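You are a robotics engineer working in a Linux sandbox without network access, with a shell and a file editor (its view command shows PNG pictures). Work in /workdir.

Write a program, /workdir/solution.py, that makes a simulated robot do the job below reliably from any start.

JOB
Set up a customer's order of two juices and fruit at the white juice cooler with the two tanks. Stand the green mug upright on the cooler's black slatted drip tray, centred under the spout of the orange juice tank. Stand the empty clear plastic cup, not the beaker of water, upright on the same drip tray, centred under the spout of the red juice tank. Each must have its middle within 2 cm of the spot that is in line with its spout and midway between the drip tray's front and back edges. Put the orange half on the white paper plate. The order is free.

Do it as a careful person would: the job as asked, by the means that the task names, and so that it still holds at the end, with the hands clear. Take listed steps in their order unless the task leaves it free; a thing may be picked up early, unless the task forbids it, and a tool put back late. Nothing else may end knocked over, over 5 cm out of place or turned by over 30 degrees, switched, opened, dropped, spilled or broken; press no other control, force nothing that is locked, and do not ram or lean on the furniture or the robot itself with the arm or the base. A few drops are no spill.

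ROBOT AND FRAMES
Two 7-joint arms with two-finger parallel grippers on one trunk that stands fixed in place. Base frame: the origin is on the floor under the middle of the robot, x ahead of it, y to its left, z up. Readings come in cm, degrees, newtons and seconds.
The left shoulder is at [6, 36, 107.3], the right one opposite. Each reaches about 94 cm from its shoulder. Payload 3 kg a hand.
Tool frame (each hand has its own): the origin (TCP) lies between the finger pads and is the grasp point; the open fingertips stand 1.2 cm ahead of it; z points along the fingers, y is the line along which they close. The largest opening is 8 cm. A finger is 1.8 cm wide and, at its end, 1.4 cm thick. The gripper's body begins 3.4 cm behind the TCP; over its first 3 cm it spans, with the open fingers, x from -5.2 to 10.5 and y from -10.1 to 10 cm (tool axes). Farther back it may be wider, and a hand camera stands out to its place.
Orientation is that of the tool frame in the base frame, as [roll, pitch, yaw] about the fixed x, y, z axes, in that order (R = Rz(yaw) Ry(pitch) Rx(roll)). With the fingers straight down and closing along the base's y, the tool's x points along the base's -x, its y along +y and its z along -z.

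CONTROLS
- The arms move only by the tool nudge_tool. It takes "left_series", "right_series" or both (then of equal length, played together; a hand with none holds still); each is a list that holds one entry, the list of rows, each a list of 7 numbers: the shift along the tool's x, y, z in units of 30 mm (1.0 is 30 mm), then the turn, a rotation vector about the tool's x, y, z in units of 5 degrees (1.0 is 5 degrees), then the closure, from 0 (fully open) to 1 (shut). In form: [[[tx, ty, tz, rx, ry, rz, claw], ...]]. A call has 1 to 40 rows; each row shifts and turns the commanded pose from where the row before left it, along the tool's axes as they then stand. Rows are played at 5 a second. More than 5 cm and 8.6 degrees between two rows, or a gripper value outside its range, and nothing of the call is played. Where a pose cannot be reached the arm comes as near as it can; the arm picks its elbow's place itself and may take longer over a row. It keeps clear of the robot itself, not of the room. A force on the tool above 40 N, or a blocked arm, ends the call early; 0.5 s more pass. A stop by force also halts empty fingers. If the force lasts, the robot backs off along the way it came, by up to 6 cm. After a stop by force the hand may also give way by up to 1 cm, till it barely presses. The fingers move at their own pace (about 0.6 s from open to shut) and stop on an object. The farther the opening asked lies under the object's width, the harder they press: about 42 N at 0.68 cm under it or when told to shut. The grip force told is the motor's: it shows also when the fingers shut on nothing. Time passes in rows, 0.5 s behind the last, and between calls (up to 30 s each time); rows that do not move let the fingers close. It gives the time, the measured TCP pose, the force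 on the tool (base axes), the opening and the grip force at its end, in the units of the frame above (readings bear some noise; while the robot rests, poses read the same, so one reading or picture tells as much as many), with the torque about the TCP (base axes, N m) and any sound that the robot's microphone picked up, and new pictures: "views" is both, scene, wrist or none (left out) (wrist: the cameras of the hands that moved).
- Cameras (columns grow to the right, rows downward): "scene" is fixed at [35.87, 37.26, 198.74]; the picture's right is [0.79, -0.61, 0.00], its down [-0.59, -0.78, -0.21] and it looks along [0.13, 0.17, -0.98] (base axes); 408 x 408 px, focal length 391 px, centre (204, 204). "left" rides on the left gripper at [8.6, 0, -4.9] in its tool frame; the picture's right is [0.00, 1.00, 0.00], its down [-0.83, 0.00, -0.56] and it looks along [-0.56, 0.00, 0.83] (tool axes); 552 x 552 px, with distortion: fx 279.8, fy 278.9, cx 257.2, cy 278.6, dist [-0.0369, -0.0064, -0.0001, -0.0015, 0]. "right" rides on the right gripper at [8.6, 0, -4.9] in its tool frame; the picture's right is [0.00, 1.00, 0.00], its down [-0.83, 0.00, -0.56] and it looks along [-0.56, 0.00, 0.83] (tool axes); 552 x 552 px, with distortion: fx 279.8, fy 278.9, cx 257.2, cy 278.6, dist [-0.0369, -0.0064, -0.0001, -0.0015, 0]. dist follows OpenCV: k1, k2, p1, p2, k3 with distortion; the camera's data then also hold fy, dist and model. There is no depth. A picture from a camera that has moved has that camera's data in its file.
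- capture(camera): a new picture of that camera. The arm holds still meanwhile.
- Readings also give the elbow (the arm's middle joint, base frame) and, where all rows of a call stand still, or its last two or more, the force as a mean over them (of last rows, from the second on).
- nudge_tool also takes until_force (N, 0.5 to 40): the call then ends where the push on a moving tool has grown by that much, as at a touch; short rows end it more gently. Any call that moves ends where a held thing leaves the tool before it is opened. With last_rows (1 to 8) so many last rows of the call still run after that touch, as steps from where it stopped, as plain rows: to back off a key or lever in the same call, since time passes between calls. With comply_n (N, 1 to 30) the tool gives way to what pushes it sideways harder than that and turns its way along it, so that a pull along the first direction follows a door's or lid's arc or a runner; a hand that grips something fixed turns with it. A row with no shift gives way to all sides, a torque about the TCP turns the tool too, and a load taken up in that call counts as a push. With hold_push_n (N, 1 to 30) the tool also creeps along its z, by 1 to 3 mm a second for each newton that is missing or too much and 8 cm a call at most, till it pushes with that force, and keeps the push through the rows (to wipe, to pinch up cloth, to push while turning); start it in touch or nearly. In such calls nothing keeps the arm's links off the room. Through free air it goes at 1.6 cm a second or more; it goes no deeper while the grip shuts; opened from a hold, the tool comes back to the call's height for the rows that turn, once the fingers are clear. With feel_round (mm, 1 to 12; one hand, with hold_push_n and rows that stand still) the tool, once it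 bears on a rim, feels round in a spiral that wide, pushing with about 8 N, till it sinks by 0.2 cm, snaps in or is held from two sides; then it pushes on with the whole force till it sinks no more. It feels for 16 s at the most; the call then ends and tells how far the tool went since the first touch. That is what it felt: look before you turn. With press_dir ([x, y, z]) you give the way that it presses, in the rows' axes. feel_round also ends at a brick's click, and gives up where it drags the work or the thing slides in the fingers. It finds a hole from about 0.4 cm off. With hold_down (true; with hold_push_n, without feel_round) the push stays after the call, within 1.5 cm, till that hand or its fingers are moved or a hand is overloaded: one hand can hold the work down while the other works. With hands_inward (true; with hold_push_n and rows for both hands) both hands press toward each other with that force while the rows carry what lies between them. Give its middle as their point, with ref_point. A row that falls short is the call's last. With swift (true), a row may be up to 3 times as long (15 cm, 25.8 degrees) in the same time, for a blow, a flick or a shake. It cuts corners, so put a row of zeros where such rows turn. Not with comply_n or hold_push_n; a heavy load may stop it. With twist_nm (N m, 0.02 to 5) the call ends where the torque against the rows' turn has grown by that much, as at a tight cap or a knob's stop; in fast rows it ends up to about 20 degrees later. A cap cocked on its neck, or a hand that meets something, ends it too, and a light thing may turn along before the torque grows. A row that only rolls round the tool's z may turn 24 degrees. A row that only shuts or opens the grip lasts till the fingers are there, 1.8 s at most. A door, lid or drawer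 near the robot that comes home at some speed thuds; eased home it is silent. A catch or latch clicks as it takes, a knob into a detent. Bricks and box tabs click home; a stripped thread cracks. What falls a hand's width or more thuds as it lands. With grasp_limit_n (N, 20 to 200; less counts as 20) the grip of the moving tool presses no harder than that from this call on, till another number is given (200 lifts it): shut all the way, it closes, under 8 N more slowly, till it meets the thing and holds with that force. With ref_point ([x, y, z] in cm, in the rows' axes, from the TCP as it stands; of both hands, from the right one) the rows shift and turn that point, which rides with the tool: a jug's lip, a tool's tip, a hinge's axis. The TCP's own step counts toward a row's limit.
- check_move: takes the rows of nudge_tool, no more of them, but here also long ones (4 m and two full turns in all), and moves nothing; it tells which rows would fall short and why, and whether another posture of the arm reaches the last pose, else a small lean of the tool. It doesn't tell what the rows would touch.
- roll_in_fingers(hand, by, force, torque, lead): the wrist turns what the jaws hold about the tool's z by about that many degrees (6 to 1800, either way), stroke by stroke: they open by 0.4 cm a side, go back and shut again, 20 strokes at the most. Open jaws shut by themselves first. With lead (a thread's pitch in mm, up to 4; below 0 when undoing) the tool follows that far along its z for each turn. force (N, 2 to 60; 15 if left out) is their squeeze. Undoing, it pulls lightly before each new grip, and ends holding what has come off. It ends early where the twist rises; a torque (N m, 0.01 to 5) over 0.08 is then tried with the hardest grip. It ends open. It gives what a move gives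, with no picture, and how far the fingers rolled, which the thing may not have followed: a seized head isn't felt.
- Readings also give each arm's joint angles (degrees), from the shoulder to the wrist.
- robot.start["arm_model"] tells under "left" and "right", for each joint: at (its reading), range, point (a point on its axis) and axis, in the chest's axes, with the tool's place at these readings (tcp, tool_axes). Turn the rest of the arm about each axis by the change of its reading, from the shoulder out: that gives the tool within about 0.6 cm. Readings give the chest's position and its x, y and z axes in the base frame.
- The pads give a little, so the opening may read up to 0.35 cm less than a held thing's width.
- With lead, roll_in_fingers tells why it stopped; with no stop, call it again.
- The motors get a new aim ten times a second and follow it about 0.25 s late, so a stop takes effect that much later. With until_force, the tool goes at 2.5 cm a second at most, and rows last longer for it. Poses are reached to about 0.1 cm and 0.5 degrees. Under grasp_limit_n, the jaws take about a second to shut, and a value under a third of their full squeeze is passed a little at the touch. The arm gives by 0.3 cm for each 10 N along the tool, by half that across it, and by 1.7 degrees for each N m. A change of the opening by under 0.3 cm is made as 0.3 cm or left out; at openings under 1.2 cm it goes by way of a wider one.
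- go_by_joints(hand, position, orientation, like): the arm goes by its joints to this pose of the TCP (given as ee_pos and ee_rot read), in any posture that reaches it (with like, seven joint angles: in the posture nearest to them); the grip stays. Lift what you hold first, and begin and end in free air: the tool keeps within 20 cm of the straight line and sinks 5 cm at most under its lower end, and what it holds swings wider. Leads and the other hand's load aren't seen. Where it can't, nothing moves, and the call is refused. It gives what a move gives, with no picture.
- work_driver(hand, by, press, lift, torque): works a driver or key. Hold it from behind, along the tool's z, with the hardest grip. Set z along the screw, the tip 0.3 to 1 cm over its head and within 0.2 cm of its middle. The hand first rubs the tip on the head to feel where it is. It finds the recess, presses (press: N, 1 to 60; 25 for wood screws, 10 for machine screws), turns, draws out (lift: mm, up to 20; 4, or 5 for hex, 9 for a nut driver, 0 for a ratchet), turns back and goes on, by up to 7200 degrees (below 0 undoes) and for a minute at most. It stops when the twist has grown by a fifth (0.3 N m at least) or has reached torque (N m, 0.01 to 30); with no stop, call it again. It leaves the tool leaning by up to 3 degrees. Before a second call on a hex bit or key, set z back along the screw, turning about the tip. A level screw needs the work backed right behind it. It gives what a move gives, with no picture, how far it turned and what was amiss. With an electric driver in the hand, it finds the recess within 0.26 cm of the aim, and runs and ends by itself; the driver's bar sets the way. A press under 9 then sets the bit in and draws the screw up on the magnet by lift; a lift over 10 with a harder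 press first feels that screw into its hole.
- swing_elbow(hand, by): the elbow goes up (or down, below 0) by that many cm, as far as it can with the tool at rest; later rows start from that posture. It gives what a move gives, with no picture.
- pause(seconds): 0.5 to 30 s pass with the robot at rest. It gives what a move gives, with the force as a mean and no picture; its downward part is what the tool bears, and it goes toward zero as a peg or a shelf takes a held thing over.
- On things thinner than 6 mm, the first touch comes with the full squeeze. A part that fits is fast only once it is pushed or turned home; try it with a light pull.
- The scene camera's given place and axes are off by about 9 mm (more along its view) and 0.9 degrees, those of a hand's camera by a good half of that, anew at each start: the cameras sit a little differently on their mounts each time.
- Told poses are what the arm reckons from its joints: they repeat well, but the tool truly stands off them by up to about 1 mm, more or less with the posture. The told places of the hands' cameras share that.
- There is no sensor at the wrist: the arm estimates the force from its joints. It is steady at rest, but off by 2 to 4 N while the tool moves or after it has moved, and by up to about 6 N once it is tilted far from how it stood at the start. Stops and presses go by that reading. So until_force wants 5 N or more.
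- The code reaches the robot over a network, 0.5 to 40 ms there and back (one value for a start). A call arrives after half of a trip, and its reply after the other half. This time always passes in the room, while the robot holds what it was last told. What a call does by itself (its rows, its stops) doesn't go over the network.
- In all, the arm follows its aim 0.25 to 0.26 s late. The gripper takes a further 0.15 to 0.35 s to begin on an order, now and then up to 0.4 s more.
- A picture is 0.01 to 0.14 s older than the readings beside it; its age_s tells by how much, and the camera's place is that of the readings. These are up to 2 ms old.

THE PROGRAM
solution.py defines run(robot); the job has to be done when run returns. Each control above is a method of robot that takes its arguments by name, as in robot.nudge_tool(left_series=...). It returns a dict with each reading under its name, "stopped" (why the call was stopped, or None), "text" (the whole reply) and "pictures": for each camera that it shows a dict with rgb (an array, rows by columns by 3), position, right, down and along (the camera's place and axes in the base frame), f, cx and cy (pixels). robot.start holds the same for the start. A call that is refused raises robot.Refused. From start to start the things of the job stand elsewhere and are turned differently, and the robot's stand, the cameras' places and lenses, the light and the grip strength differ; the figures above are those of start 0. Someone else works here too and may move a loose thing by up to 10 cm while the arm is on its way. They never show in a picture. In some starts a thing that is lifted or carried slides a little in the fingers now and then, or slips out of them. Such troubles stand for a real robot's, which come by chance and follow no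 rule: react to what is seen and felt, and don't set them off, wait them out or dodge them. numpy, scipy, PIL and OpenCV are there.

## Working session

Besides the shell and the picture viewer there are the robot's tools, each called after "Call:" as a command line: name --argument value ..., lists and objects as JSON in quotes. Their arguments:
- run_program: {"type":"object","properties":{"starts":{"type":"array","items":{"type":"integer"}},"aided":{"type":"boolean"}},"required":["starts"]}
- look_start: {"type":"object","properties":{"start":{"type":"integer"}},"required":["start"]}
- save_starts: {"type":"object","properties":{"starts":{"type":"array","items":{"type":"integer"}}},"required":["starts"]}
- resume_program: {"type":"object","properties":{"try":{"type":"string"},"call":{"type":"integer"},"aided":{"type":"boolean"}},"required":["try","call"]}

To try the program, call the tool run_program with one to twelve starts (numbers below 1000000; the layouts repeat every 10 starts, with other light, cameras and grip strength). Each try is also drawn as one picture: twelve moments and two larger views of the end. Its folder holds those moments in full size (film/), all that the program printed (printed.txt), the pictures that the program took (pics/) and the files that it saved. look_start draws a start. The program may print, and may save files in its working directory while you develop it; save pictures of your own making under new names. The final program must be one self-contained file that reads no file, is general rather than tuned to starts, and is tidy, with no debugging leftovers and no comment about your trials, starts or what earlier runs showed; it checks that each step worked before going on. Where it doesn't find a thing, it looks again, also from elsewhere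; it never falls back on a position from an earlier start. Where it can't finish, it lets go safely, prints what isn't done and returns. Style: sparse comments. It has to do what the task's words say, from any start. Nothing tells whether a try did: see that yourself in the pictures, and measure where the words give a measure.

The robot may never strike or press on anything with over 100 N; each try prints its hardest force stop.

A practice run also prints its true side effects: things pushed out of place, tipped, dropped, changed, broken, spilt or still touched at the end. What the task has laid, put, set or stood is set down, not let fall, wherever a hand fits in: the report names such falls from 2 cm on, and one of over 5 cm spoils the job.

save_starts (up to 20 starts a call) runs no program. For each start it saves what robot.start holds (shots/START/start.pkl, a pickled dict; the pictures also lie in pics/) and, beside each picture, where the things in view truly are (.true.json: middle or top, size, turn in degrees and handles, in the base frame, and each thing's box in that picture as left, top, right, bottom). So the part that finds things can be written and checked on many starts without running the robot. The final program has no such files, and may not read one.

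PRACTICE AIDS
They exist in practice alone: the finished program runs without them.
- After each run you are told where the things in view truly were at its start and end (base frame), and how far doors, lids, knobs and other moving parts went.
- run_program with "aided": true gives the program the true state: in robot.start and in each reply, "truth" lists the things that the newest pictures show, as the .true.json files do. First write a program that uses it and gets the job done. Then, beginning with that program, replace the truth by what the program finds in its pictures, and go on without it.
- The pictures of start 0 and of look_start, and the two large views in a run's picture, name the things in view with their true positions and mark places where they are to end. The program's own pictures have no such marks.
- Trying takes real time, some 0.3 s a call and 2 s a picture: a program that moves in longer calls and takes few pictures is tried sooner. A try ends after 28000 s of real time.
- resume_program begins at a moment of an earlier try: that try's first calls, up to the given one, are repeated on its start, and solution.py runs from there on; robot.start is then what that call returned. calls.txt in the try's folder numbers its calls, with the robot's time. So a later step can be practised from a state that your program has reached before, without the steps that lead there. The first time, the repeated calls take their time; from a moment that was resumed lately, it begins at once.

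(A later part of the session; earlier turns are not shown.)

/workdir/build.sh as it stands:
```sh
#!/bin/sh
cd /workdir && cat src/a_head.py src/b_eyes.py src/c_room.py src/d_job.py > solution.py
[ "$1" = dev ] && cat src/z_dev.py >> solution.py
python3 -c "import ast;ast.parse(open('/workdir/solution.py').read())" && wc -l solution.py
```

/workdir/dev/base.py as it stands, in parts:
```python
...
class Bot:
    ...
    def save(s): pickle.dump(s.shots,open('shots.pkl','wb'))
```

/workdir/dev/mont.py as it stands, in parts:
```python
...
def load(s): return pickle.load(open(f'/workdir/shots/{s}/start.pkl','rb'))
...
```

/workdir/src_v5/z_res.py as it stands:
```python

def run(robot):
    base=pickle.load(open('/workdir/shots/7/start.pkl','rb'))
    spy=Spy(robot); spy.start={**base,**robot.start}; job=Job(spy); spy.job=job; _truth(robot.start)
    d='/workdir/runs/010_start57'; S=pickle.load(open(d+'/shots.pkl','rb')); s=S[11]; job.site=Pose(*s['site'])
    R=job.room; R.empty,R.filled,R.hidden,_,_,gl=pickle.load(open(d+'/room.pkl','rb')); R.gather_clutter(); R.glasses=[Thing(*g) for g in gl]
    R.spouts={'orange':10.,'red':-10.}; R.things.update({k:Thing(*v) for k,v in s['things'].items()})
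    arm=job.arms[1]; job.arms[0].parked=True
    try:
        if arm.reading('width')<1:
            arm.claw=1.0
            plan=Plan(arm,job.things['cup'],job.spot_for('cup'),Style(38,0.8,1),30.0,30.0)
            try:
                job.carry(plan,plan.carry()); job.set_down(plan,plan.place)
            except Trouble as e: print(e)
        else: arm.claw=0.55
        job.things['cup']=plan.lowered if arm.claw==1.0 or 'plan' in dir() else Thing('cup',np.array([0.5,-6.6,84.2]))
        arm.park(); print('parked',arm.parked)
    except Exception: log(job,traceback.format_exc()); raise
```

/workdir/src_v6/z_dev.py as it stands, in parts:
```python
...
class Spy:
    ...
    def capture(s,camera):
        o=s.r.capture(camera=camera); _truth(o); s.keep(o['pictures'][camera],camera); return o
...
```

View /workdir/runs/028_start233/film.png

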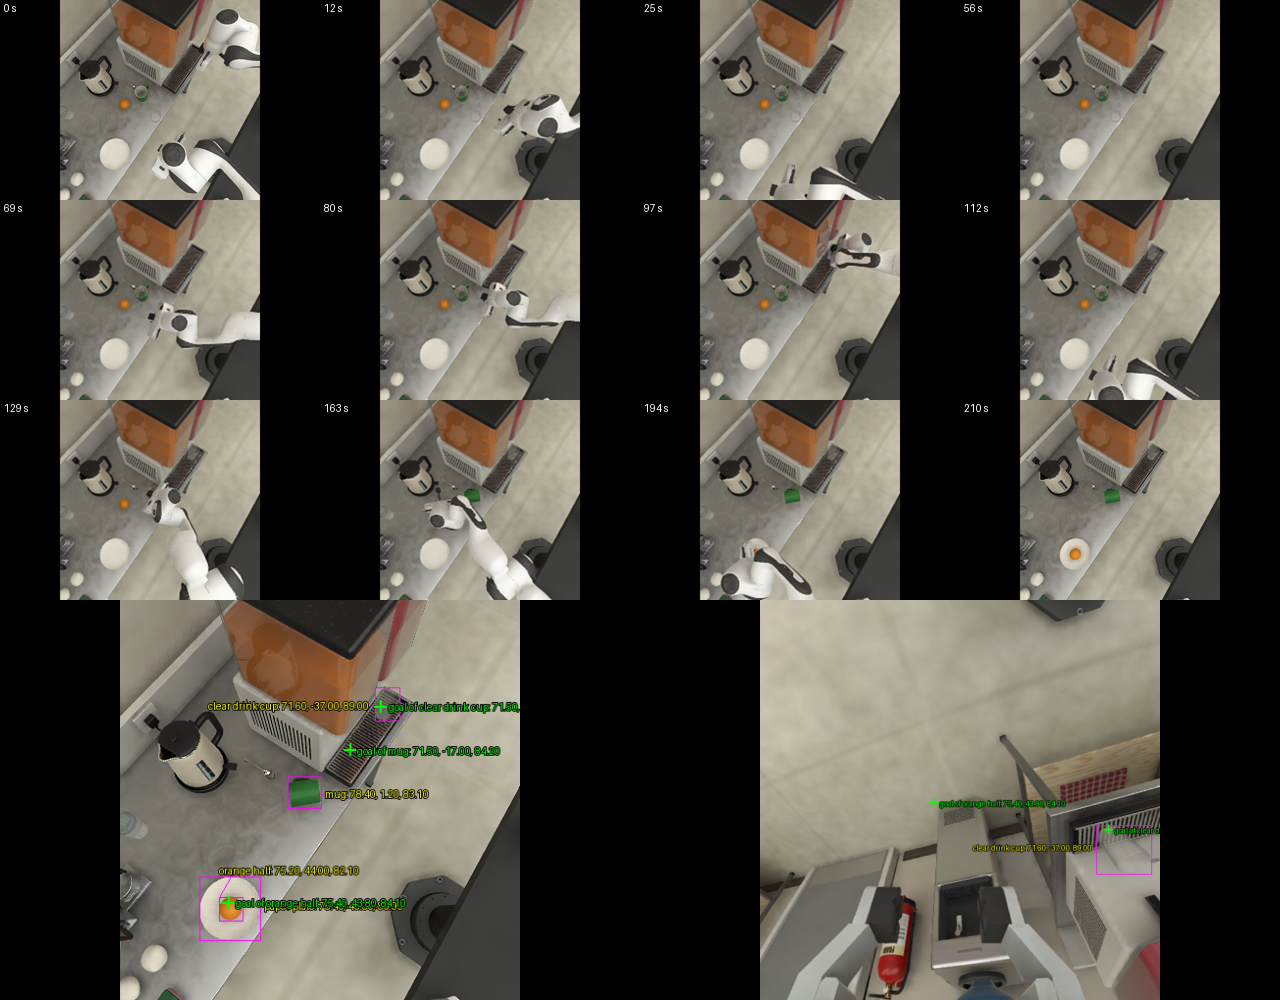

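```bash
cd /workdir && cat runs/028_start233/calls.txt | cut -c1-220 | sed -n 25,90p; ls runs/028_start233 runs/028_start233/pics; cat src/z_dev.py src/z_res.py
```

```text
25 30.7 s check_move
26 32.6 s nudge_tool
27 32.6 s capture
28 50.4 s check_move
29 53.6 s nudge_tool
30 54.4 s nudge_tool
31 56.0 s go_by_joints
32 57.3 s go_by_joints
33 57.4 s check_move
34 59.0 s nudge_tool
35 62.6 s nudge_tool
36 65.5 s nudge_tool
37 65.5 s capture
38 68.9 s nudge_tool
39 68.9 s capture
40 71.5 s nudge_tool
41 73.0 s nudge_tool
42 74.1 s nudge_tool
43 80.2 s nudge_tool
44 82.2 s nudge_tool
45 91.2 s nudge_tool
46 94.1 s nudge_tool
47 96.9 s nudge_tool
48 98.4 s nudge_tool
49 99.9 s nudge_tool
50 99.9 s capture
51 100.8 s check_move
52 104.3 s nudge_tool
53 105.8 s go_by_joints
54 107.0 s go_by_joints
55 107.1 s check_move
56 108.6 s nudge_tool
57 112.0 s nudge_tool
58 114.7 s nudge_tool
59 116.4 s nudge_tool
60 116.4 s capture
61 120.0 s nudge_tool
62 120.0 s capture
63 122.5 s nudge_tool
64 124.2 s nudge_tool
65 125.3 s nudge_tool
66 129.4 s nudge_tool
67 132.6 s nudge_tool
68 133.6 s nudge_tool
69 135.1 s nudge_tool
70 136.6 s nudge_tool
71 136.7 s check_move
72 138.1 s nudge_tool
73 138.1 s capture
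74 138.3 s check_move
75 139.8 s nudge_tool
76 139.8 s capture
77 140.1 s check_move
78 142.3 s nudge_tool
79 142.3 s capture
80 150.9 s check_move
81 152.7 s nudge_tool
82 155.9 s nudge_tool
83 158.4 s nudge_tool
84 158.5 s capture
85 163.1 s nudge_tool
86 163.2 s capture
87 166.1 s nudge_tool
88 168.1 s nudge_tool
89 169.5 s nudge_tool
90 181.6 s nudge_tool
runs/028_start233:
calls.txt
film
film.png
pics
printed.txt
solution.py

runs/028_start233/pics:
000_left.json
000_left.png
000_right.json
000_right.png
000_scene.json
000_scene.png
008_right.json
008_right.png
013_right.json
013_right.png
025_left.json
025_left.png
029_left.json
029_left.png
032_left.json
032_left.png
045_right.json
045_right.png
048_right.json
048_right.png
063_right.json
063_right.png
075_left.json
075_left.png
078_left.json
078_left.png
091_left.json
091_left.png
094_left.json
094_left.png
097_left.json
097_left.png
103_left.json
103_left.png
106_left.json
106_left.png
114_left.json
114_left.png
118_left.json
118_left.png
123_left.json
123_left.png
127_left.json
127_left.png


import pickle, time, traceback
SHOTS=[]; T0=time.time(); TAG=['start']; TR={}
NAMES={'mug':'mug','clear drink cup':'cup','orange half':'orange','paper plate':'plate'}
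def _truth(st):
    for t in st.get('truth',[]) or []: TR[t['name']]=t
def _slim(st): return {k:v for k,v in st.items() if k not in('pictures','truth','text','arm_model')}
def true_thing(job,name):
    t=[v for k,v in TR.items() if NAMES.get(k)==name]
    if not t: return ''
    t=t[0]; c=job.site.into(np.array(t['centre'])); c[2]=t['foot_top_z'][0]; h=None
    if name=='mug': h=t['yaw']-bearing(job.site.R[:,0]); c=c-1.9*toward(h); h=round(h)
    return f" TRUE {c.round(2)} h {h} tilt {t['tilt']}"
def log(job,msg):
    msg=msg.replace('; the commanded pose now lies on the row\'s line, as far along as the tool got','').replace('the force on the tool changed by as much as was asked','touch')
    print(f"[{job.state['time_s']:.0f}/{time.time()-T0:.0f}]",msg,file=open('log.txt','a'))
class Spy:
    def __init__(s,robot): s.r=robot; s.start=robot.start; s.Refused=robot.Refused; s.job=None
    def __getattr__(s,n): return getattr(s.r,n)
    def capture(s,camera):
        o=s.r.capture(camera=camera); _truth(o); s.keep(o['pictures'][camera],camera); return o
    def keep(s,pic,cam):
        SHOTS.append(dict(pic=dict(pic),cam=cam,tag=TAG[-1],truth=dict(TR),st=_slim(s.job.state),site=tuple(s.job.site),things={k:tuple(v) for k,v in s.job.things.items()}))
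    def nudge_tool(s,**k):
        o=s.r.nudge_tool(**k); _truth(o); h='left' if 'left_series' in k else 'right'
        p=s.job.site.into(np.array(o[h+'_ee_pos']))
        snd=[v for kk,v in o.items() if 'sound' in kk or 'heard' in kk]
        log(s.job,f"      {h} {len(k[h+'_series'][0])} rows -> {p.round(1)} w {o[h+'_width']} F {o[h+'_ft_force']} {o['stopped'] or ''} {snd or ''}")
        return o
def desc(job,x):
    if isinstance(x,Plan): return f"<{x.arm.hand} {x.thing.name} {x.thing.foot.round(1)} h {x.thing.handle} {(x.style.tilt,x.style.side,x.style.camera_on_top)}{'s%.1f'%x.style.short if x.style.short else ''} {x.heading}->{x.last_heading}>"
    if isinstance(x,Righting): return f'<R {x.arm.hand} {x.grip} {x.way_in[-1].p.round(1)} z {x.way_in[-1].R[:,2].round(2)} -> {x.place.p.round(1)}>'
    if isinstance(x,Arm): return x.hand
    if isinstance(x,View): return f"view{len(SHOTS)-1}"
    if isinstance(x,Pose): return f"P{x.p.round(1)}"
    if isinstance(x,np.ndarray): return str(x.round(1))
    if isinstance(x,(list,tuple)): return f"[{len(x)}]" if len(x)>4 else '('+', '.join(desc(job,y) for y in x)+')'
    if isinstance(x,float): return f"{x:.2f}"
    return str(x)
def wrap(name):
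    f=getattr(Job,name)
    def g(job,*a,**k):
        TAG.append(name+' '+(a[0] if a and isinstance(a[0],str) else a[0].thing.name if a and isinstance(a[0],Plan) else '') if name not in('look','park','update') else TAG[-1])
        ind='  '*(len(TAG)-2)
        try: r=f(job,*a,**k)
        except Trouble as e: log(job,f"{ind}{name}{desc(job,a)} TROUBLE {e}"); raise
        finally: TAG.pop()
        extra=''
        if name=='update': extra=f" now {job.things[a[0]].foot.round(2)} h {job.things[a[0]].handle}{'?'*int(job.things[a[0]].guessed)} miss {job.miss(a[0]) if a[0] in ORDER else 0:.2f}"+true_thing(job,a[0])
        if name=='survey':
            extra=' '+'; '.join(f"{n} {t.foot.round(1)} {t.handle}"+true_thing(job,n) for n,t in job.things.items())+' glasses '+' '.join(str(g.foot[:2].round(0)) for g in job.room.glasses)
            pickle.dump((job.room.empty,job.room.filled,job.room.hidden,{k:tuple(t) for k,t in job.things.items()},tuple(job.site),[tuple(g) for g in job.room.glasses]),open('room.pkl','wb'))
        if name=='find_cooler': extra=f" site {job.site.p.round(1)} {bearing(job.site.R[:,0]):.1f} {job.room.spouts}"
        if name!='park': log(job,f"{ind}{name}{desc(job,a)} -> {desc(job,r)}{extra}")
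        return r
    setattr(Job,name,g)
for n in('look','confirm','find_cooler','survey','update','look_for','choose','approach','pick_up','carry','follow_plate','take_back','let_go','transfer','choose_righting','stand_up'): wrap(n)
_lower=Job.lower
def lower(arm,pose):
    r=_lower(arm,pose); log(arm.job,f"  lower -> {r:.2f}"); return r
Job.lower=staticmethod(lower)
_play=Arm.play
def play(arm,rows,**k):
    way=[arm.pose]
    for r in rows: way.append(way[-1].then(Pose(np.array(r[:3])*3,turned(np.radians(np.array(r[3:6])*5)))))
    P,ok=arm.postures(way[1:]); r=_play(arm,rows,**k); g=arm.job.room.ball_gaps(arm.balls(arm.joints)[:7])
    d=np.abs(P[-1]-arm.joints).max()
    if (d>12 and not r) or g<2.5: log(arm.job,f"      POSTURE off {d:.0f} gap {g:.1f} q {arm.joints.round(0)} pred {P[-1].round(0)} {ok}")
    return r
Arm.play=play
_travel=Arm.travel
def travel(arm,*a,**k):
    r=_travel(arm,*a,**k)
    if r and 'no room' in r: log(arm.job,f"      NOROOM {arm.hand} {arm.joints.round(0)}")
    return r
Arm.travel=travel
def _swing(s,**k):
    h=k['hand']; o=s.r.swing_elbow(**k); log(s.job,f"      SWING {h} {k['by']:.1f} {s.job.state[h+'_joint angles']} -> {o[h+'_joint angles']} dz {o[h+'_elbow'][2]-s.job.state[h+'_elbow'][2]:.1f} {o['stopped'] or ''}"); return o
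Spy.swing_elbow=_swing
def _unw(s,**k):
    o=s.r.go_by_joints(**k); log(s.job,f"      UNWIND {k['hand']} {s.job.state[k['hand']+'_joint angles']} -> {o[k['hand']+'_joint angles']} {o['stopped'] or ''}"); return o
def _chk(s,**k):
    o=s.r.check_move(**k)
    if 'fall short' in o['text']: log(s.job,f"      check {list(k)[0][:5]} {len(list(k.values())[0][0])} rows: {o['text'][:150]}")
    return o
Spy.go_by_joints=_unw; Spy.check_move=_chk
def run(robot):
    spy=Spy(robot); job=Job(spy); spy.job=job; _truth(robot.start)
    for c in robot.start['pictures']: spy.keep(robot.start['pictures'][c],c)
    try:
        try: job.work()
        except Trouble as trouble: print(f"Giving up: {trouble}.")
        job.finish()
        log(job,'END '+' '.join(f"{n} {job.miss(n):.2f}" for n in ORDER))
    except Exception:
        log(job,traceback.format_exc()); raise
    finally:
        pickle.dump(SHOTS,open('shots.pkl','wb'))

RES_DIR, RES_VIEW, LAY = '/workdir/runs/021_start159', 12, 75.
def run(robot):
    spy=Spy(robot); job=Job(spy); spy.job=job; _truth(robot.start)
    S=pickle.load(open(RES_DIR+'/shots.pkl','rb')); s=S[RES_VIEW]; job.site=Pose(*s['site'])
    R=job.room; R.empty,R.filled,R.hidden,_,_,gl=pickle.load(open(RES_DIR+'/room.pkl','rb')); R.gather_clutter(); R.glasses=[Thing(*g) for g in gl]
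    R.spouts={'orange':10.,'red':-10.}; R.things.update({k:Thing(*v) for k,v in s['things'].items()})
    for arm in job.arms:
        c=[camera_fix(View(x['pic'],job.site),job.site.relative(Pose(np.array(x['st'][arm.hand+'_ee_pos']),Rotation.from_euler('xyz',x['st'][arm.hand+'_ee_rot'],degrees=True).as_matrix())),x['st'][arm.hand+'_width']) for x in S[:9] if x['cam']==arm.hand and x['st'][arm.hand+'_width']>7.7]
        arm.fix,arm.fix_fit=max(c,key=lambda e:e[1]); arm.claw=1-arm.reading('width')/8
    try:
        if 'prepare' in globals(): prepare(job)
        job.look_for('mug'); job.serve('mug'); job.finish()
    except Exception: log(job,traceback.format_exc()); raise
    finally: pickle.dump(SHOTS,open('shots.pkl','wb'))
def prepare(job):
    arm=job.arms[0]; arm.claw=1.0; m=job.things['mug']
    f0=tipped(*m.foot[:2],LAY,0); grip=f0.relative(arm.pose); goal=np.array([3.,34.])
    way=[f0.moved(2*UP).then(grip), tipped(*goal,LAY,0).moved(2*UP).then(grip)]+[tipped(*goal,LAY,t).moved(1.0*UP).then(grip) for t in range(10,61,10)]
    print(arm.travel(way,2.0))
    arm.set_opening(3.6); arm.move([arm.pose.moved(5*tipped(*goal,LAY,60).R[:,2]),arm.pose.moved(5*tipped(*goal,LAY,60).R[:,2]+8*UP)],1.5)
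    job.things['mug']=m._replace(foot=np.r_[goal,80.])
```

```bash
cd /workdir && python3 - <<'E'
from PIL import Image
fs=['075_left','078_left','091_left','094_left','097_left']
im=Image.new('RGB',(552*3,552*2))
for i,f in enumerate(fs): im.paste(Image.open(f'runs/028_start233/pics/{f}.png'),(552*(i%3),552*(i//3)))
import glob
g=sorted(glob.glob('runs/028_start233/film/*'));print(g)
im.paste(Image.open(g[8]).resize((552,552)),(1104,552))
im.save('/tmp/a.png')
E
./build.sh dev
```

```text
['runs/028_start233/film/00_0s.png', 'runs/028_start233/film/01_12s.png', 'runs/028_start233/film/02_25s.png', 'runs/028_start233/film/03_56s.png', 'runs/028_start233/film/04_69s.png', 'runs/028_start233/film/05_80s.png', 'runs/028_start233/film/06_97s.png', 'runs/028_start233/film/07_112s.png', 'runs/028_start233/film/08_129s.png', 'runs/028_start233/film/09_163s.png', 'runs/028_start233/film/10_194s.png', 'runs/028_start233/film/11_210s.png']
1676 solution.py
```

View /tmp/a.png

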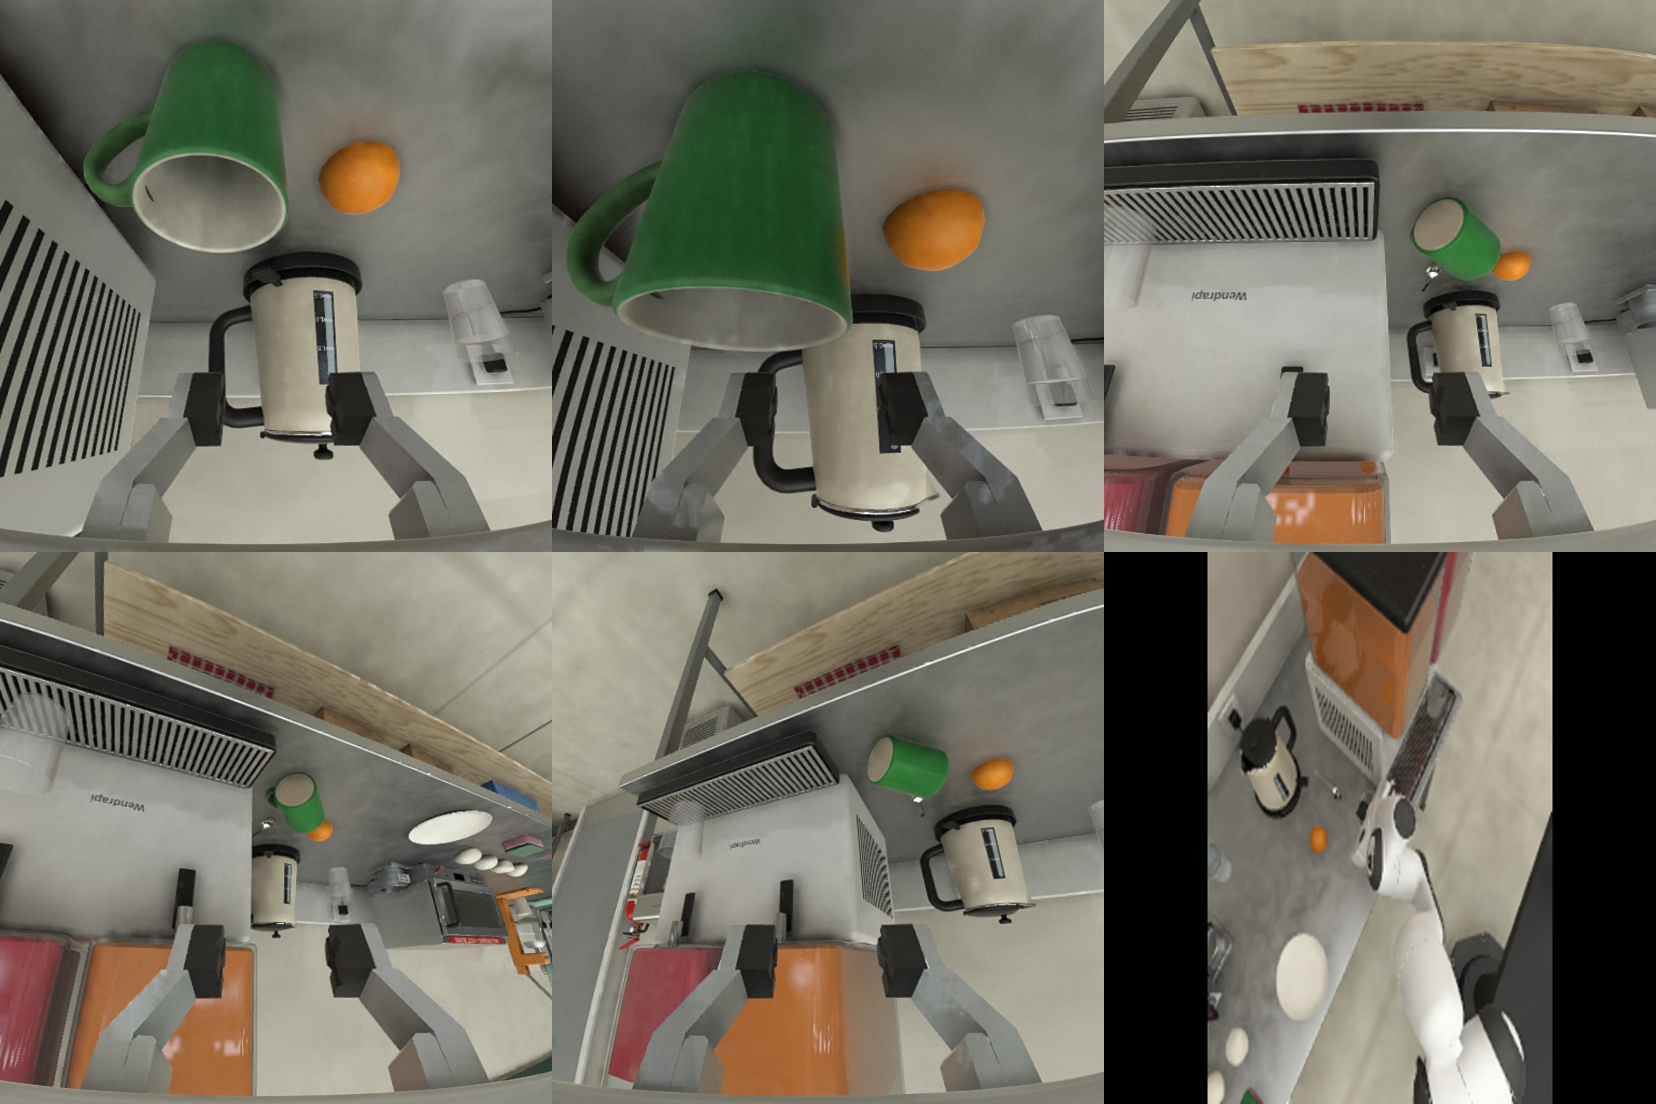

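Call:
run_program --starts '[233]' --aided true

```text
start 233: the program ran to its end; ended at 219 s after 117 calls; force stops 0; side effects: none; picture: runs/029_start233/film.png
truly, at the start (base frame, cm): mug middle [83.6, 3.3, 84.7], turned -90.0 degrees; left juice cooler drip tray top [71.5, -17.0, 84.2], turned -90.0 degrees; clear drink cup middle [68.0, 12.1, 84.8], turned 11.0 degrees; right juice cooler drip tray top [71.5, -37.0, 84.2], turned -90.0 degrees; orange half middle [90.2, 16.2, 81.7], turned -12.0 degrees; paper plate middle [75.4, 43.8, 80.9], turned 73.0 degrees; left juice cooler paddle middle [75.6, -17.0, 103.6], turned to -0.0 degrees (shut 0.0, open 22.0); right juice cooler paddle middle [75.6, -37.0, 103.6], turned to -0.0 degrees (shut 0.0, open 22.0)
truly, at the end (base frame, cm): mug middle [71.5, -17.8, 88.9], turned -98.0 degrees; left juice cooler drip tray top [71.5, -17.0, 84.2], turned -90.0 degrees; clear drink cup middle [71.4, -37.0, 89.0], turned 11.0 degrees; right juice cooler drip tray top [71.5, -37.0, 84.2], turned -90.0 degrees; orange half middle [75.4, 44.0, 82.1], turned -14.0 degrees; paper plate middle [75.4, 43.8, 80.9], turned 73.0 degrees
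truly, parts that move: left juice cooler paddle turns from 0 (shut) to 22 (open) degrees: -0 at the start, -0 to -0 on the way, -0 at the end; right juice cooler paddle turns from 0 (shut) to 22 (open) degrees: -0 at the start, -0 to -0 on the way, -0 at the end; kettle switch turns from 0 (shut) to 14 (open) degrees: 0 at the start, 0 to 0 on the way, 0 at the end; kettle lid turns from 0 (shut) to 82 (open) degrees: -0 at the start, -0 to -0 on the way, -0 at the end; bun steamer power switch turns from -24 (shut) to 24 (open) degrees: -24 at the start, -24 to -24 on the way, -24 at the end; bun steamer door turns from 0 (shut) to 110 (open) degrees: 0 at the start, 0 to 0 on the way, 0 at the end
Looking again: the mug is not where it was.
Done: the cup is under the red juice's spout.
Done: the mug is under the orange juice's spout.
Done: the orange is on the plate.
```

```bash
cd /workdir && grep -n "mug" runs/029_start233/log.txt | cut -c1-220 | head -30; cat > solution.py <<'E'
def run(robot):
    print(robot.start["text"][:900])
    print({k: v for k, v in robot.start.items() if k in ("stopped",)})
    r = robot.capture(camera="left")
    for t in r.get("truth", []):
        if t["name"] == "mug": print(t)
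E
```

```text
22:[34/97] survey((view7, view7, view7)) -> None plate [ 3.7 71.  80. ] None TRUE [ 3.69 70.86 80.  ] h None tilt 0; orange [18.5 43.4 80. ] None TRUE [18.62 43.33 80.  ] h None tilt 0; mug [12.5 31.8 80. ] -95.0 TRUE [1
54:[108/286]     choose(mug) -> (<left mug [12.5 31.8 80. ] h -95.0 (30, 1, False) 0.0->15.0>, (P[-14.6  65.  108.5], P[10.5 35.3 98.9]))
59:[117/307]     update(mug, view11) -> 0.49 now [12.1  32.08 80.  ] h -90.0 miss 25.53 TRUE [12.07 32.3  80.  ] h -90 tilt 0
62:[122/326]     choose(mug) -> (<left mug [12.1 32.1 80. ] h -90.0 (30, 1, False) -15.0->15.0>, (P[10.6 35.8 98.9], P[11.1 36.  98.9]))
65:[125/335]     update(mug, view13) -> None now [12.1  32.08 80.  ] h -90.0 miss 25.53 TRUE [ 4.12 36.44 80.  ] h -98 tilt 0
66:[125/335]   approach(mug) TROUBLE the mug is not where it was
67:[125/335] transfer(mug) TROUBLE the mug is not where it was
70:[127/340]   update(mug, view14) -> 9.17 now [ 4.03 36.46 80.  ] h -100.0 miss 27.10 TRUE [ 4.12 36.44 80.  ] h -98 tilt 0
71:[127/340] look_for(mug) -> None
72:[127/343]     choose(mug) -> (<left mug [ 4.  36.5 80. ] h -100.0 (30, 1, False) 15.0->15.0>, (P[ 1.4 37.1 99.9], P[ 1.2 39.3 98.9]))
75:[130/352]     update(mug, view15) -> 0.27 now [ 4.09 36.2  80.  ] h -100.0 miss 26.84 TRUE [ 4.12 36.44 80.  ] h -98 tilt 0
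77:[134/363]   approach(mug) -> <left mug [ 4.1 36.2 80. ] h -100.0 (30, 1, False) 15.0->15.0>
80:[138/374]   pick_up(<left mug [ 4.1 36.2 80. ] h -100.0 (30, 1, False) 15.0->15.0>) -> None
85:[148/416]   carry(<left mug [ 4.1 36.2 80. ] h -100.0 (30, 1, False) 15.0->15.0>, [19]) -> None
90:[154/434]   let_go(<left mug [ 4.1 36.2 80. ] h -100.0 (30, 1, False) 15.0->15.0>) -> None
91:[154/436]   update(mug, view17, 5.00) -> 0.23 now [ 0.28 10.74 84.2 ] h -100.0 miss 1.14 TRUE [ 0.34 11.12 84.2 ] h -98 tilt 0
92:[154/436] transfer(mug) -> None
125:[211/609] confirm((mug, cup), (30, 20, 40)) -> None
129:[219/628] END cup 0.32 mug 1.14 orange 0.85
```

Call:
resume_program --try "028_start233" --call 66 --aided true

```text
start 233: the program ran to its end; ended at 129 s after 1 calls; force stops 0; side effects: tea mug is still touched; picture: runs/030_start233/film.png
truly, at the start (base frame, cm): mug middle [83.6, 3.3, 84.7], turned -90.0 degrees; left juice cooler drip tray top [71.5, -17.0, 84.2], turned -90.0 degrees; clear drink cup middle [68.0, 12.1, 84.8], turned 11.0 degrees; right juice cooler drip tray top [71.5, -37.0, 84.2], turned -90.0 degrees; orange half middle [90.2, 16.2, 81.7], turned -12.0 degrees; paper plate middle [75.4, 43.8, 80.9], turned 73.0 degrees; left juice cooler paddle middle [75.6, -17.0, 103.6], turned to -0.0 degrees (shut 0.0, open 22.0); right juice cooler paddle middle [75.6, -37.0, 103.6], turned to -0.0 degrees (shut 0.0, open 22.0)
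truly, at the end (base frame, cm): mug middle [76.1, -0.1, 86.9], turned -83.0 degrees; left juice cooler drip tray top [71.5, -17.0, 84.2], turned -90.0 degrees; clear drink cup middle [71.6, -37.0, 89.0], turned 13.0 degrees; right juice cooler drip tray top [71.5, -37.0, 84.2], turned -90.0 degrees; orange half middle [90.2, 16.2, 81.7], turned -12.0 degrees; paper plate middle [75.4, 43.8, 80.9], turned 73.0 degrees; teaspoon middle [96.0, 3.0, 80.7], turned -180.0 degrees; kettle switch middle [102.3, 8.3, 83.8], turned to 0.0 degrees (shut 0.0, open 14.0); kettle middle [112.0, 10.7, 91.4], turned -90.0 degrees; kettle base middle [112.0, 13.8, 81.1], turned -90.0 degrees; kettle lid middle [112.0, 13.5, 101.5], turned to -0.0 degrees (shut 0.0, open 82.0); right juice cooler paddle middle [75.6, -37.0, 103.6], turned to -0.0 degrees (shut 0.0, open 22.0)
truly, parts that move: left juice cooler paddle turns from 0 (shut) to 22 (open) degrees: -0 at the start, -0 to -0 on the way, -0 at the end; right juice cooler paddle turns from 0 (shut) to 22 (open) degrees: -0 at the start, -0 to -0 on the way, -0 at the end; kettle switch turns from 0 (shut) to 14 (open) degrees: 0 at the start, 0 to 0 on the way, 0 at the end; kettle lid turns from 0 (shut) to 82 (open) degrees: -0 at the start, -0 to -0 on the way, -0 at the end; bun steamer door turns from 0 (shut) to 110 (open) degrees: 0 at the start, 0 to 0 on the way, 0 at the end
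time_s: 129.4
left_ee_pos: [75.62, 5.29, 90.35]
left_ee_rot: [-179.8, 29.8, -176.5]
left_ft_force: [1.2, 1.7, -4.2]
left_torque: [0.04, -0.03, 0.06]
left_width: 0.62
left_finger_force: 20.6
left_joint angles: [7.9, 41.5, 19.3, 92.4, -54.1, 29.6, 66.9]
left_elbow: [32.11, 29.6, 125.79]
right_ee_pos: [31.97, -68.03, 118.0]
right_ee_rot: [-179.9, 0.1, 160.1]
right_ft_force: [-0.4, -0.6, 0.7]
right_torque: [-0.01, -0.08, 0.06]
right_width: 3.58
right_finger_force: 0.0
right_joint angles: [-47.4, -26.9, -2.9, 129.7, -1.4, 77.0, -29.7]
right_elbow: [0.98, -31.2, 139.19]
left joints allow a turn about the tool's z of: [280.0, -120.0]
chest position: [0.03, -0.01, 107.3]
chest axes: [[1.0, 0.0, -0.0001], [0.0, 1.0, 0.0], [0.0001, 0.0, 1.0]]
{'stopped': None}
{'name': 'mug', 'centre': [76.1, -0.1, 86.9], 'size': [11.6, 7.8, 9.5], 'yaw': -83.0, 'tilt': 1, 'foot_top_z': [82.0, 91.8], 'handles': [[76.8, -5.4, 87.5]]}
```

Call:
resume_program --try "028_start233" --call 67 --aided true

```text
start 233: the program ran to its end; ended at 133 s after 1 calls; force stops 0; side effects: tea mug is still touched; picture: runs/031_start233/film.png
truly, at the start (base frame, cm): mug middle [83.6, 3.3, 84.7], turned -90.0 degrees; left juice cooler drip tray top [71.5, -17.0, 84.2], turned -90.0 degrees; clear drink cup middle [68.0, 12.1, 84.8], turned 11.0 degrees; right juice cooler drip tray top [71.5, -37.0, 84.2], turned -90.0 degrees; orange half middle [90.2, 16.2, 81.7], turned -12.0 degrees; paper plate middle [75.4, 43.8, 80.9], turned 73.0 degrees; left juice cooler paddle middle [75.6, -17.0, 103.6], turned to -0.0 degrees (shut 0.0, open 22.0); right juice cooler paddle middle [75.6, -37.0, 103.6], turned to -0.0 degrees (shut 0.0, open 22.0)
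truly, at the end (base frame, cm): mug middle [69.5, -12.4, 90.5], turned -80.0 degrees; left juice cooler drip tray top [71.5, -17.0, 84.2], turned -90.0 degrees; clear drink cup middle [71.6, -37.0, 89.0], turned 13.0 degrees; right juice cooler drip tray top [71.5, -37.0, 84.2], turned -90.0 degrees; orange half middle [90.2, 16.2, 81.7], turned -12.0 degrees; paper plate middle [75.4, 43.8, 80.9], turned 73.0 degrees; teaspoon middle [96.0, 3.0, 80.7], turned -180.0 degrees; right juice cooler paddle middle [75.6, -37.0, 103.6], turned to -0.0 degrees (shut 0.0, open 22.0); kettle switch middle [102.3, 8.3, 83.8], turned to 0.0 degrees (shut 0.0, open 14.0)
truly, parts that move: left juice cooler paddle turns from 0 (shut) to 22 (open) degrees: -0 at the start, -0 to -0 on the way, -0 at the end; right juice cooler paddle turns from 0 (shut) to 22 (open) degrees: -0 at the start, -0 to -0 on the way, -0 at the end; kettle switch turns from 0 (shut) to 14 (open) degrees: 0 at the start, 0 to 0 on the way, 0 at the end; kettle lid turns from 0 (shut) to 82 (open) degrees: -0 at the start, -0 to -0 on the way, -0 at the end
time_s: 132.6
left_ee_pos: [68.57, -7.11, 94.43]
left_ee_rot: [179.6, 30.1, -168.3]
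left_ft_force: [-0.6, 0.0, -3.5]
left_torque: [0.09, -0.1, 0.09]
left_width: 0.65
left_finger_force: 20.6
left_joint angles: [21.0, 39.6, 21.3, 87.6, -53.2, 45.9, 82.6]
left_elbow: [29.21, 23.9, 126.79]
right_ee_pos: [31.97, -68.02, 118.01]
right_ee_rot: [-179.9, 0.1, 160.1]
right_ft_force: [0.2, 0.8, -0.3]
right_torque: [-0.29, 0.04, -0.08]
right_width: 3.58
right_finger_force: 0.0
right_joint angles: [-47.4, -26.9, -2.9, 129.8, -1.4, 77.0, -29.7]
right_elbow: [0.98, -31.2, 139.19]
left joints allow a turn about the tool's z of: [290.0, -40.0]
chest position: [0.03, 0.0, 107.3]
chest axes: [[1.0, 0.0, -0.0001], [0.0, 1.0, -0.0001], [0.0001, 0.0001, 1.0]]
{'stopped': None}
{'name': 'mug', 'centre': [69.5, -12.4, 90.5], 'size': [11.6, 7.8, 9.5], 'yaw': -80.0, 'tilt': 6, 'foot_top_z': [85.2, 95.8], 'handles': [[70.5, -17.6, 91.1]]}
```

Call:
resume_program --try "028_start233" --call 68 --aided true

```text
start 233: the program ran to its end; ended at 134 s after 1 calls; force stops 0; side effects: tea mug is still touched; picture: runs/032_start233/film.png
truly, at the start (base frame, cm): mug middle [83.6, 3.3, 84.7], turned -90.0 degrees; left juice cooler drip tray top [71.5, -17.0, 84.2], turned -90.0 degrees; clear drink cup middle [68.0, 12.1, 84.8], turned 11.0 degrees; right juice cooler drip tray top [71.5, -37.0, 84.2], turned -90.0 degrees; orange half middle [90.2, 16.2, 81.7], turned -12.0 degrees; paper plate middle [75.4, 43.8, 80.9], turned 73.0 degrees; left juice cooler paddle middle [75.6, -17.0, 103.6], turned to -0.0 degrees (shut 0.0, open 22.0); right juice cooler paddle middle [75.6, -37.0, 103.6], turned to -0.0 degrees (shut 0.0, open 22.0)
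truly, at the end (base frame, cm): mug middle [69.6, -12.4, 92.5], turned -80.0 degrees; left juice cooler drip tray top [71.5, -17.0, 84.2], turned -90.0 degrees; clear drink cup middle [71.6, -37.0, 89.0], turned 13.0 degrees; right juice cooler drip tray top [71.5, -37.0, 84.2], turned -90.0 degrees; orange half middle [90.2, 16.2, 81.7], turned -12.0 degrees; paper plate middle [75.4, 43.8, 80.9], turned 73.0 degrees; left juice cooler paddle middle [75.6, -17.0, 103.6], turned to -0.0 degrees (shut 0.0, open 22.0); right juice cooler paddle middle [75.6, -37.0, 103.6], turned to -0.0 degrees (shut 0.0, open 22.0); teaspoon middle [96.0, 3.0, 80.7], turned -180.0 degrees; kettle switch middle [102.3, 8.3, 83.8], turned to 0.0 degrees (shut 0.0, open 14.0)
truly, parts that move: left juice cooler paddle turns from 0 (shut) to 22 (open) degrees: -0 at the start, -0 to -0 on the way, -0 at the end; right juice cooler paddle turns from 0 (shut) to 22 (open) degrees: -0 at the start, -0 to -0 on the way, -0 at the end; kettle switch turns from 0 (shut) to 14 (open) degrees: 0 at the start, 0 to 0 on the way, 0 at the end; kettle lid turns from 0 (shut) to 82 (open) degrees: -0 at the start, -0 to -0 on the way, -0 at the end
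time_s: 133.5
left_ee_pos: [68.65, -7.17, 96.46]
left_ee_rot: [179.6, 30.1, -168.3]
left_ft_force: [-0.3, 1.6, -3.0]
left_torque: [-0.12, -0.21, -0.14]
left_width: 0.65
left_finger_force: 20.6
left_joint angles: [20.7, 38.1, 21.9, 87.1, -51.7, 47.4, 81.0]
left_elbow: [28.81, 24.1, 127.49]
right_ee_pos: [31.98, -68.02, 118.0]
right_ee_rot: [-179.9, 0.1, 160.1]
right_ft_force: [0.5, -0.5, 0.4]
right_torque: [-0.14, 0.15, -0.03]
right_width: 3.58
right_finger_force: 0.0
right_joint angles: [-47.3, -26.9, -2.9, 129.7, -1.4, 77.0, -29.7]
right_elbow: [0.98, -31.2, 139.19]
left joints allow a turn about the tool's z of: [290.0, -40.0]
chest position: [0.03, -0.01, 107.3]
chest axes: [[1.0, 0.0, -0.0001], [0.0, 1.0, 0.0], [0.0001, 0.0, 1.0]]
{'stopped': None}
{'name': 'mug', 'centre': [69.6, -12.4, 92.5], 'size': [11.6, 7.8, 9.5], 'yaw': -80.0, 'tilt': 6, 'foot_top_z': [87.2, 97.8], 'handles': [[70.6, -17.7, 93.1]]}
```

Call:
resume_program --try "028_start233" --call 70 --aided true

```text
start 233: the program ran to its end; ended at 137 s after 1 calls; force stops 0; side effects: tea mug tipped; tea mug was dropped, not set down; picture: runs/033_start233/film.png
truly, at the start (base frame, cm): mug middle [83.6, 3.3, 84.7], turned -90.0 degrees; left juice cooler drip tray top [71.5, -17.0, 84.2], turned -90.0 degrees; clear drink cup middle [68.0, 12.1, 84.8], turned 11.0 degrees; right juice cooler drip tray top [71.5, -37.0, 84.2], turned -90.0 degrees; orange half middle [90.2, 16.2, 81.7], turned -12.0 degrees; paper plate middle [75.4, 43.8, 80.9], turned 73.0 degrees; left juice cooler paddle middle [75.6, -17.0, 103.6], turned to -0.0 degrees (shut 0.0, open 22.0); right juice cooler paddle middle [75.6, -37.0, 103.6], turned to -0.0 degrees (shut 0.0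, open 22.0)
truly, at the end (base frame, cm): mug middle [27.0, -18.1, 3.1], turned -150.0 degrees; left juice cooler drip tray top [71.5, -17.0, 84.2], turned -90.0 degrees; clear drink cup middle [71.6, -37.0, 89.0], turned 13.0 degrees; right juice cooler drip tray top [71.5, -37.0, 84.2], turned -90.0 degrees; orange half middle [90.2, 16.2, 81.7], turned -12.0 degrees; paper plate middle [75.4, 43.8, 80.9], turned 73.0 degrees; left juice cooler paddle middle [75.6, -17.0, 103.6], turned to -0.0 degrees (shut 0.0, open 22.0); right juice cooler paddle middle [75.6, -37.0, 103.6], turned to -0.0 degrees (shut 0.0, open 22.0); teaspoon middle [96.0, 3.0, 80.7], turned -180.0 degrees; kettle switch middle [102.3, 8.3, 83.8], turned to 0.0 degrees (shut 0.0, open 14.0)
truly, parts that move: left juice cooler paddle turns from 0 (shut) to 22 (open) degrees: -0 at the start, -0 to -0 on the way, -0 at the end; right juice cooler paddle turns from 0 (shut) to 22 (open) degrees: -0 at the start, -0 to -0 on the way, -0 at the end; kettle switch turns from 0 (shut) to 14 (open) degrees: 0 at the start, 0 to 0 on the way, 0 at the end; kettle lid turns from 0 (shut) to 82 (open) degrees: -0 at the start, -0 to -0 on the way, -0 at the end
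time_s: 136.6
left_ee_pos: [68.67, -7.14, 100.95]
left_ee_rot: [179.6, 30.1, -168.3]
left_ft_force: [0.6, 1.2, 0.0]
left_torque: [-0.29, -0.05, -0.11]
left_width: 3.65
left_finger_force: 0.1
left_joint angles: [20.2, 35.0, 23.2, 86.0, -48.5, 50.8, 77.5]
left_elbow: [27.71, 24.6, 128.89]
right_ee_pos: [31.96, -68.03, 118.0]
right_ee_rot: [-179.9, 0.1, 160.1]
right_ft_force: [0.5, -0.5, 0.4]
right_torque: [-0.14, 0.18, -0.04]
right_width: 3.58
right_finger_force: 0.0
right_joint angles: [-47.4, -26.9, -2.9, 129.7, -1.4, 77.0, -29.7]
right_elbow: [0.98, -31.2, 139.19]
left joints allow a turn about the tool's z of: [290.0, -40.0]
chest position: [0.02, -0.01, 107.3]
chest axes: [[1.0, 0.0, 0.0], [0.0, 1.0, 0.0], [0.0, 0.0, 1.0]]
{'stopped': None}
{'name': 'mug', 'centre': [27.0, -18.1, 3.1], 'size': [11.6, 7.8, 9.5], 'yaw': -150.0, 'tilt': 89, 'foot_top_z': [-3.1, 9.2], 'handles': [[23.2, -21.2, 0.7]]}
```

```bash
cd /workdir && head -8 runs/028_start233/calls.txt; tail -25 runs/028_start233/calls.txt; cat runs/028_start233/printed.txt; python3 - <<'E'
import json,numpy as np
for f in ['075_left','078_left','091_left']:
    j=json.load(open(f'/workdir/runs/028_start233/pics/{f}.json')); print(f,{k:j[k] for k in j if k in('position','along','age_s','time_s')})
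E
```

```text
1 1.5 s check_move
2 3.7 s nudge_tool
3 5.0 s nudge_tool
4 6.5 s go_by_joints
5 6.6 s check_move
6 8.6 s nudge_tool
7 8.6 s capture
8 9.2 s check_move
86 163.2 s capture
87 166.1 s nudge_tool
88 168.1 s nudge_tool
89 169.5 s nudge_tool
90 181.6 s nudge_tool
91 182.7 s nudge_tool
92 183.4 s nudge_tool
93 183.4 s capture
94 187.5 s nudge_tool
95 189.0 s nudge_tool
96 190.6 s nudge_tool
97 190.6 s capture
98 190.9 s check_move
99 194.1 s nudge_tool
100 196.1 s nudge_tool
101 196.1 s capture
102 196.6 s check_move
103 200.0 s nudge_tool
104 201.0 s nudge_tool
105 201.0 s capture
106 201.4 s check_move
107 204.4 s nudge_tool
108 207.3 s nudge_tool
109 208.6 s go_by_joints
110 209.8 s go_by_joints
Looking again: the mug slipped out of the fingers.
The mug has fallen over and could not be stood up.
Done: the cup is under the red juice's spout.
Not done: the mug is not under the orange juice's spout.
Done: the orange is on the plate.
075_left {'position': [72.22, 8.2, 98.93], 'along': [0.9, -0.0089, -0.436], 'age_s': 0.051}
078_left {'position': [73.91, 8.34, 92.33], 'along': [0.8999, -0.0095, -0.4359], 'age_s': 0.049}
091_left {'position': [46.64, -9.02, 103.98], 'along': [0.9016, -0.0084, -0.4325], 'age_s': 0.029}
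```

Call:
resume_program --try "028_start233" --call 110 --aided true

```text
start 233: the program ran to its end; ended at 210 s after 1 calls; force stops 0; side effects: none; picture: runs/034_start233/film.png
truly, at the start (base frame, cm): mug middle [83.6, 3.3, 84.7], turned -90.0 degrees; left juice cooler drip tray top [71.5, -17.0, 84.2], turned -90.0 degrees; clear drink cup middle [68.0, 12.1, 84.8], turned 11.0 degrees; right juice cooler drip tray top [71.5, -37.0, 84.2], turned -90.0 degrees; orange half middle [90.2, 16.2, 81.7], turned -12.0 degrees; paper plate middle [75.4, 43.8, 80.9], turned 73.0 degrees; left juice cooler paddle middle [75.6, -17.0, 103.6], turned to -0.0 degrees (shut 0.0, open 22.0); right juice cooler paddle middle [75.6, -37.0, 103.6], turned to -0.0 degrees (shut 0.0, open 22.0)
truly, at the end (base frame, cm): mug middle [66.8, -12.4, 88.9], turned -94.0 degrees; left juice cooler drip tray top [71.5, -17.0, 84.2], turned -90.0 degrees; clear drink cup middle [71.6, -37.0, 89.0], turned 13.0 degrees; right juice cooler drip tray top [71.5, -37.0, 84.2], turned -90.0 degrees; orange half middle [74.3, 43.4, 82.1], turned -12.0 degrees; paper plate middle [75.4, 43.8, 80.9], turned 73.0 degrees
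truly, parts that move: left juice cooler paddle turns from 0 (shut) to 22 (open) degrees: -0 at the start, -0 to -0 on the way, -0 at the end; right juice cooler paddle turns from 0 (shut) to 22 (open) degrees: -0 at the start, -0 to -0 on the way, -0 at the end; kettle switch turns from 0 (shut) to 14 (open) degrees: 0 at the start, 0 to 0 on the way, 0 at the end; kettle lid turns from 0 (shut) to 82 (open) degrees: -0 at the start, -0 to -0 on the way, -0 at the end; fourth cardboard box right flap turns from -90 (shut) to 60 (open) degrees: 5 at the start, 5 to 5 on the way, 5 at the end; fourth cardboard box front flap turns from -90 (shut) to 60 (open) degrees: 6 at the start, 6 to 6 on the way, 6 at the end; bun steamer door turns from 0 (shut) to 110 (open) degrees: 0 at the start, 0 to 0 on the way, 0 at the end
time_s: 209.9
left_ee_pos: [31.97, 68.02, 118.04]
left_ee_rot: [-180.0, 0.0, -159.9]
left_ft_force: [1.0, 0.2, 0.7]
left_torque: [0.04, -0.04, 0.11]
left_width: 8.0
left_finger_force: 0.1
left_joint angles: [-46.9, -26.8, -3.3, 129.6, -1.6, 77.2, -29.4]
left_elbow: [0.91, 31.3, 139.19]
right_ee_pos: [31.95, -68.03, 118.01]
right_ee_rot: [-179.9, 0.1, 160.1]
right_ft_force: [-0.9, -0.2, -0.4]
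right_torque: [-0.13, 0.03, 0.1]
right_width: 3.58
right_finger_force: 0.0
right_joint angles: [-47.2, -26.9, -3.1, 129.8, -1.5, 77.0, -29.7]
right_elbow: [0.98, -31.2, 139.19]
chest position: [0.02, 0.0, 107.3]
chest axes: [[1.0, 0.0, 0.0], [0.0, 1.0, -0.0001], [0.0, 0.0001, 1.0]]
{'stopped': None}
{'name': 'mug', 'centre': [66.8, -12.4, 88.9], 'size': [11.6, 7.8, 9.5], 'yaw': -94.0, 'tilt': 0, 'foot_top_z': [84.2, 93.7], 'handles': [[66.4, -17.8, 89.7]]}
```

```bash
cd /workdir && cp final_v6.py solution.py; grep -h -B3 -A2 "left the tool" runs/0[12]*/log.txt | cut -c1-200 | grep -A0 "left the tool" | head -40; cat dev/t47.py
```

```text
[141/372]       left 22 rows -> [15.3 51.9 85.2] w 4.97 F [1.3, -1.1, -0.1] stopped in row 7 (left hand): the held thing left the tool; the commanded pose is now the measured one 
--
[170/447]       left 4 rows -> [16.8 49.8 85. ] w 5.67 F [0.4, 0.4, -0.7] stopped in row 4 (left hand): the held thing left the tool; the commanded pose is now the measured one 
--
[191/517]       left 4 rows -> [26.8 56.5 85. ] w 5.52 F [-0.2, -1.1, -0.9] stopped in row 4 (left hand): the held thing left the tool; the commanded pose is now the measured one 
--
[187/531]       left 15 rows -> [22.5 65.9 84.9] w 5.08 F [-0.3, 0.2, 2.2] stopped in row 4 (left hand): the held thing left the tool; the commanded pose is now the measured one 
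--
[126/345]       left 12 rows -> [ 1.5 29.9 95.6] w 0.0 F [1.6, 2.3, 0.3] stopped in row 10 (left hand): the held thing left the tool; the commanded pose is now the measured one 
--
[203/582]       left 19 rows -> [18.5 44.1 85.1] w 4.62 F [0.1, 0.1, 0.1] stopped in row 1 (left hand): the held thing left the tool; the commanded pose is now the measured one 
--
[126/346]       left 10 rows -> [-3.4 22.8 93.2] w 0.0 F [-1.7, -0.3, -0.2] stopped in row 4 (left hand): the held thing left the tool; the commanded pose is now the measured one 
--
[173/494]       left 3 rows -> [32.7 55.6 84.3] w 2.43 F [-0.9, -0.7, 4.0] stopped in row 3 (left hand): the held thing left the tool; the commanded pose is now the measured one 
--
[185/533]       left 4 rows -> [26.5 61.4 84.8] w 5.82 F [-0.4, -0.3, -0.3] stopped in row 4 (left hand): the held thing left the tool; the commanded pose is now the measured one 
--
[131/372]       left 4 rows -> [26.3 65.6 84.8] w 4.77 F [-0.5, -0.4, -0.5] stopped in row 4 (left hand): the held thing left the tool; the commanded pose is now the measured one 
--
[191/523]       left 4 rows -> [37.6 56.2 85. ] w 5.06 F [-0.8, -0.4, -1.1] stopped in row 4 (left hand): the held thing left the tool; the commanded pose is now the measured one 
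--
[134/381]       left 11 rows -> [-2.2 27.3 94.6] w 0.0 F [2.1, 0.5, -0.6] stopped in row 7 (left hand): the held thing left the tool; the commanded pose is now the measured one 
--
[146/362]       left 16 rows -> [21.2 67.7 84.8] w 5.48 F [-0.9, 0.4, -0.1] stopped in row 4 (left hand): the held thing left the tool; the commanded pose is now the measured one 
--
[184/461]       left 18 rows -> [19.8 53.8 85. ] w 1.18 F [-1.0, 1.0, -0.5] stopped in row 9 (left hand): the held thing left the tool; the commanded pose is now the measured one 
from fake import *
np.set_printoptions(precision=0,suppress=True,linewidth=200)
rng=np.random.default_rng(int(sys.argv[1]))
for L in range(int(sys.argv[1]),10,2):
    s=Sim(L,rng,shake=0); job=s.job; job.survey()
    for a in job.arms: a.park()
    job.things['cup']=Thing('cup',np.array([0,-10,84.2])); res=[]
    while len(res)<6:
        tray=len(res)==5
        f=np.array([rng.uniform(-3,4),rng.uniform(25,36),rng.uniform(-180,180),rng.choice([40,90,90])])
        if tray: f=np.array([rng.uniform(-1,1),rng.uniform(8,14),rng.choice([-90,90])+rng.uniform(-10,10),90])
        if job.room.distance(tipped(*f).out(Thing('mug',np.zeros(3)).points())+.3*UP,['mug']).min()<0: continue
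        job.things['mug']=Thing('mug',np.r_[f[:2],ground_at(f)],f[2],True); t=time.time()
        r,w=job.choose_righting(f); res.append(f"{f}{'ok' if r else 'NONE'} {time.time()-t:.0f}s")
    print(L,' | '.join(res),flush=True)
```

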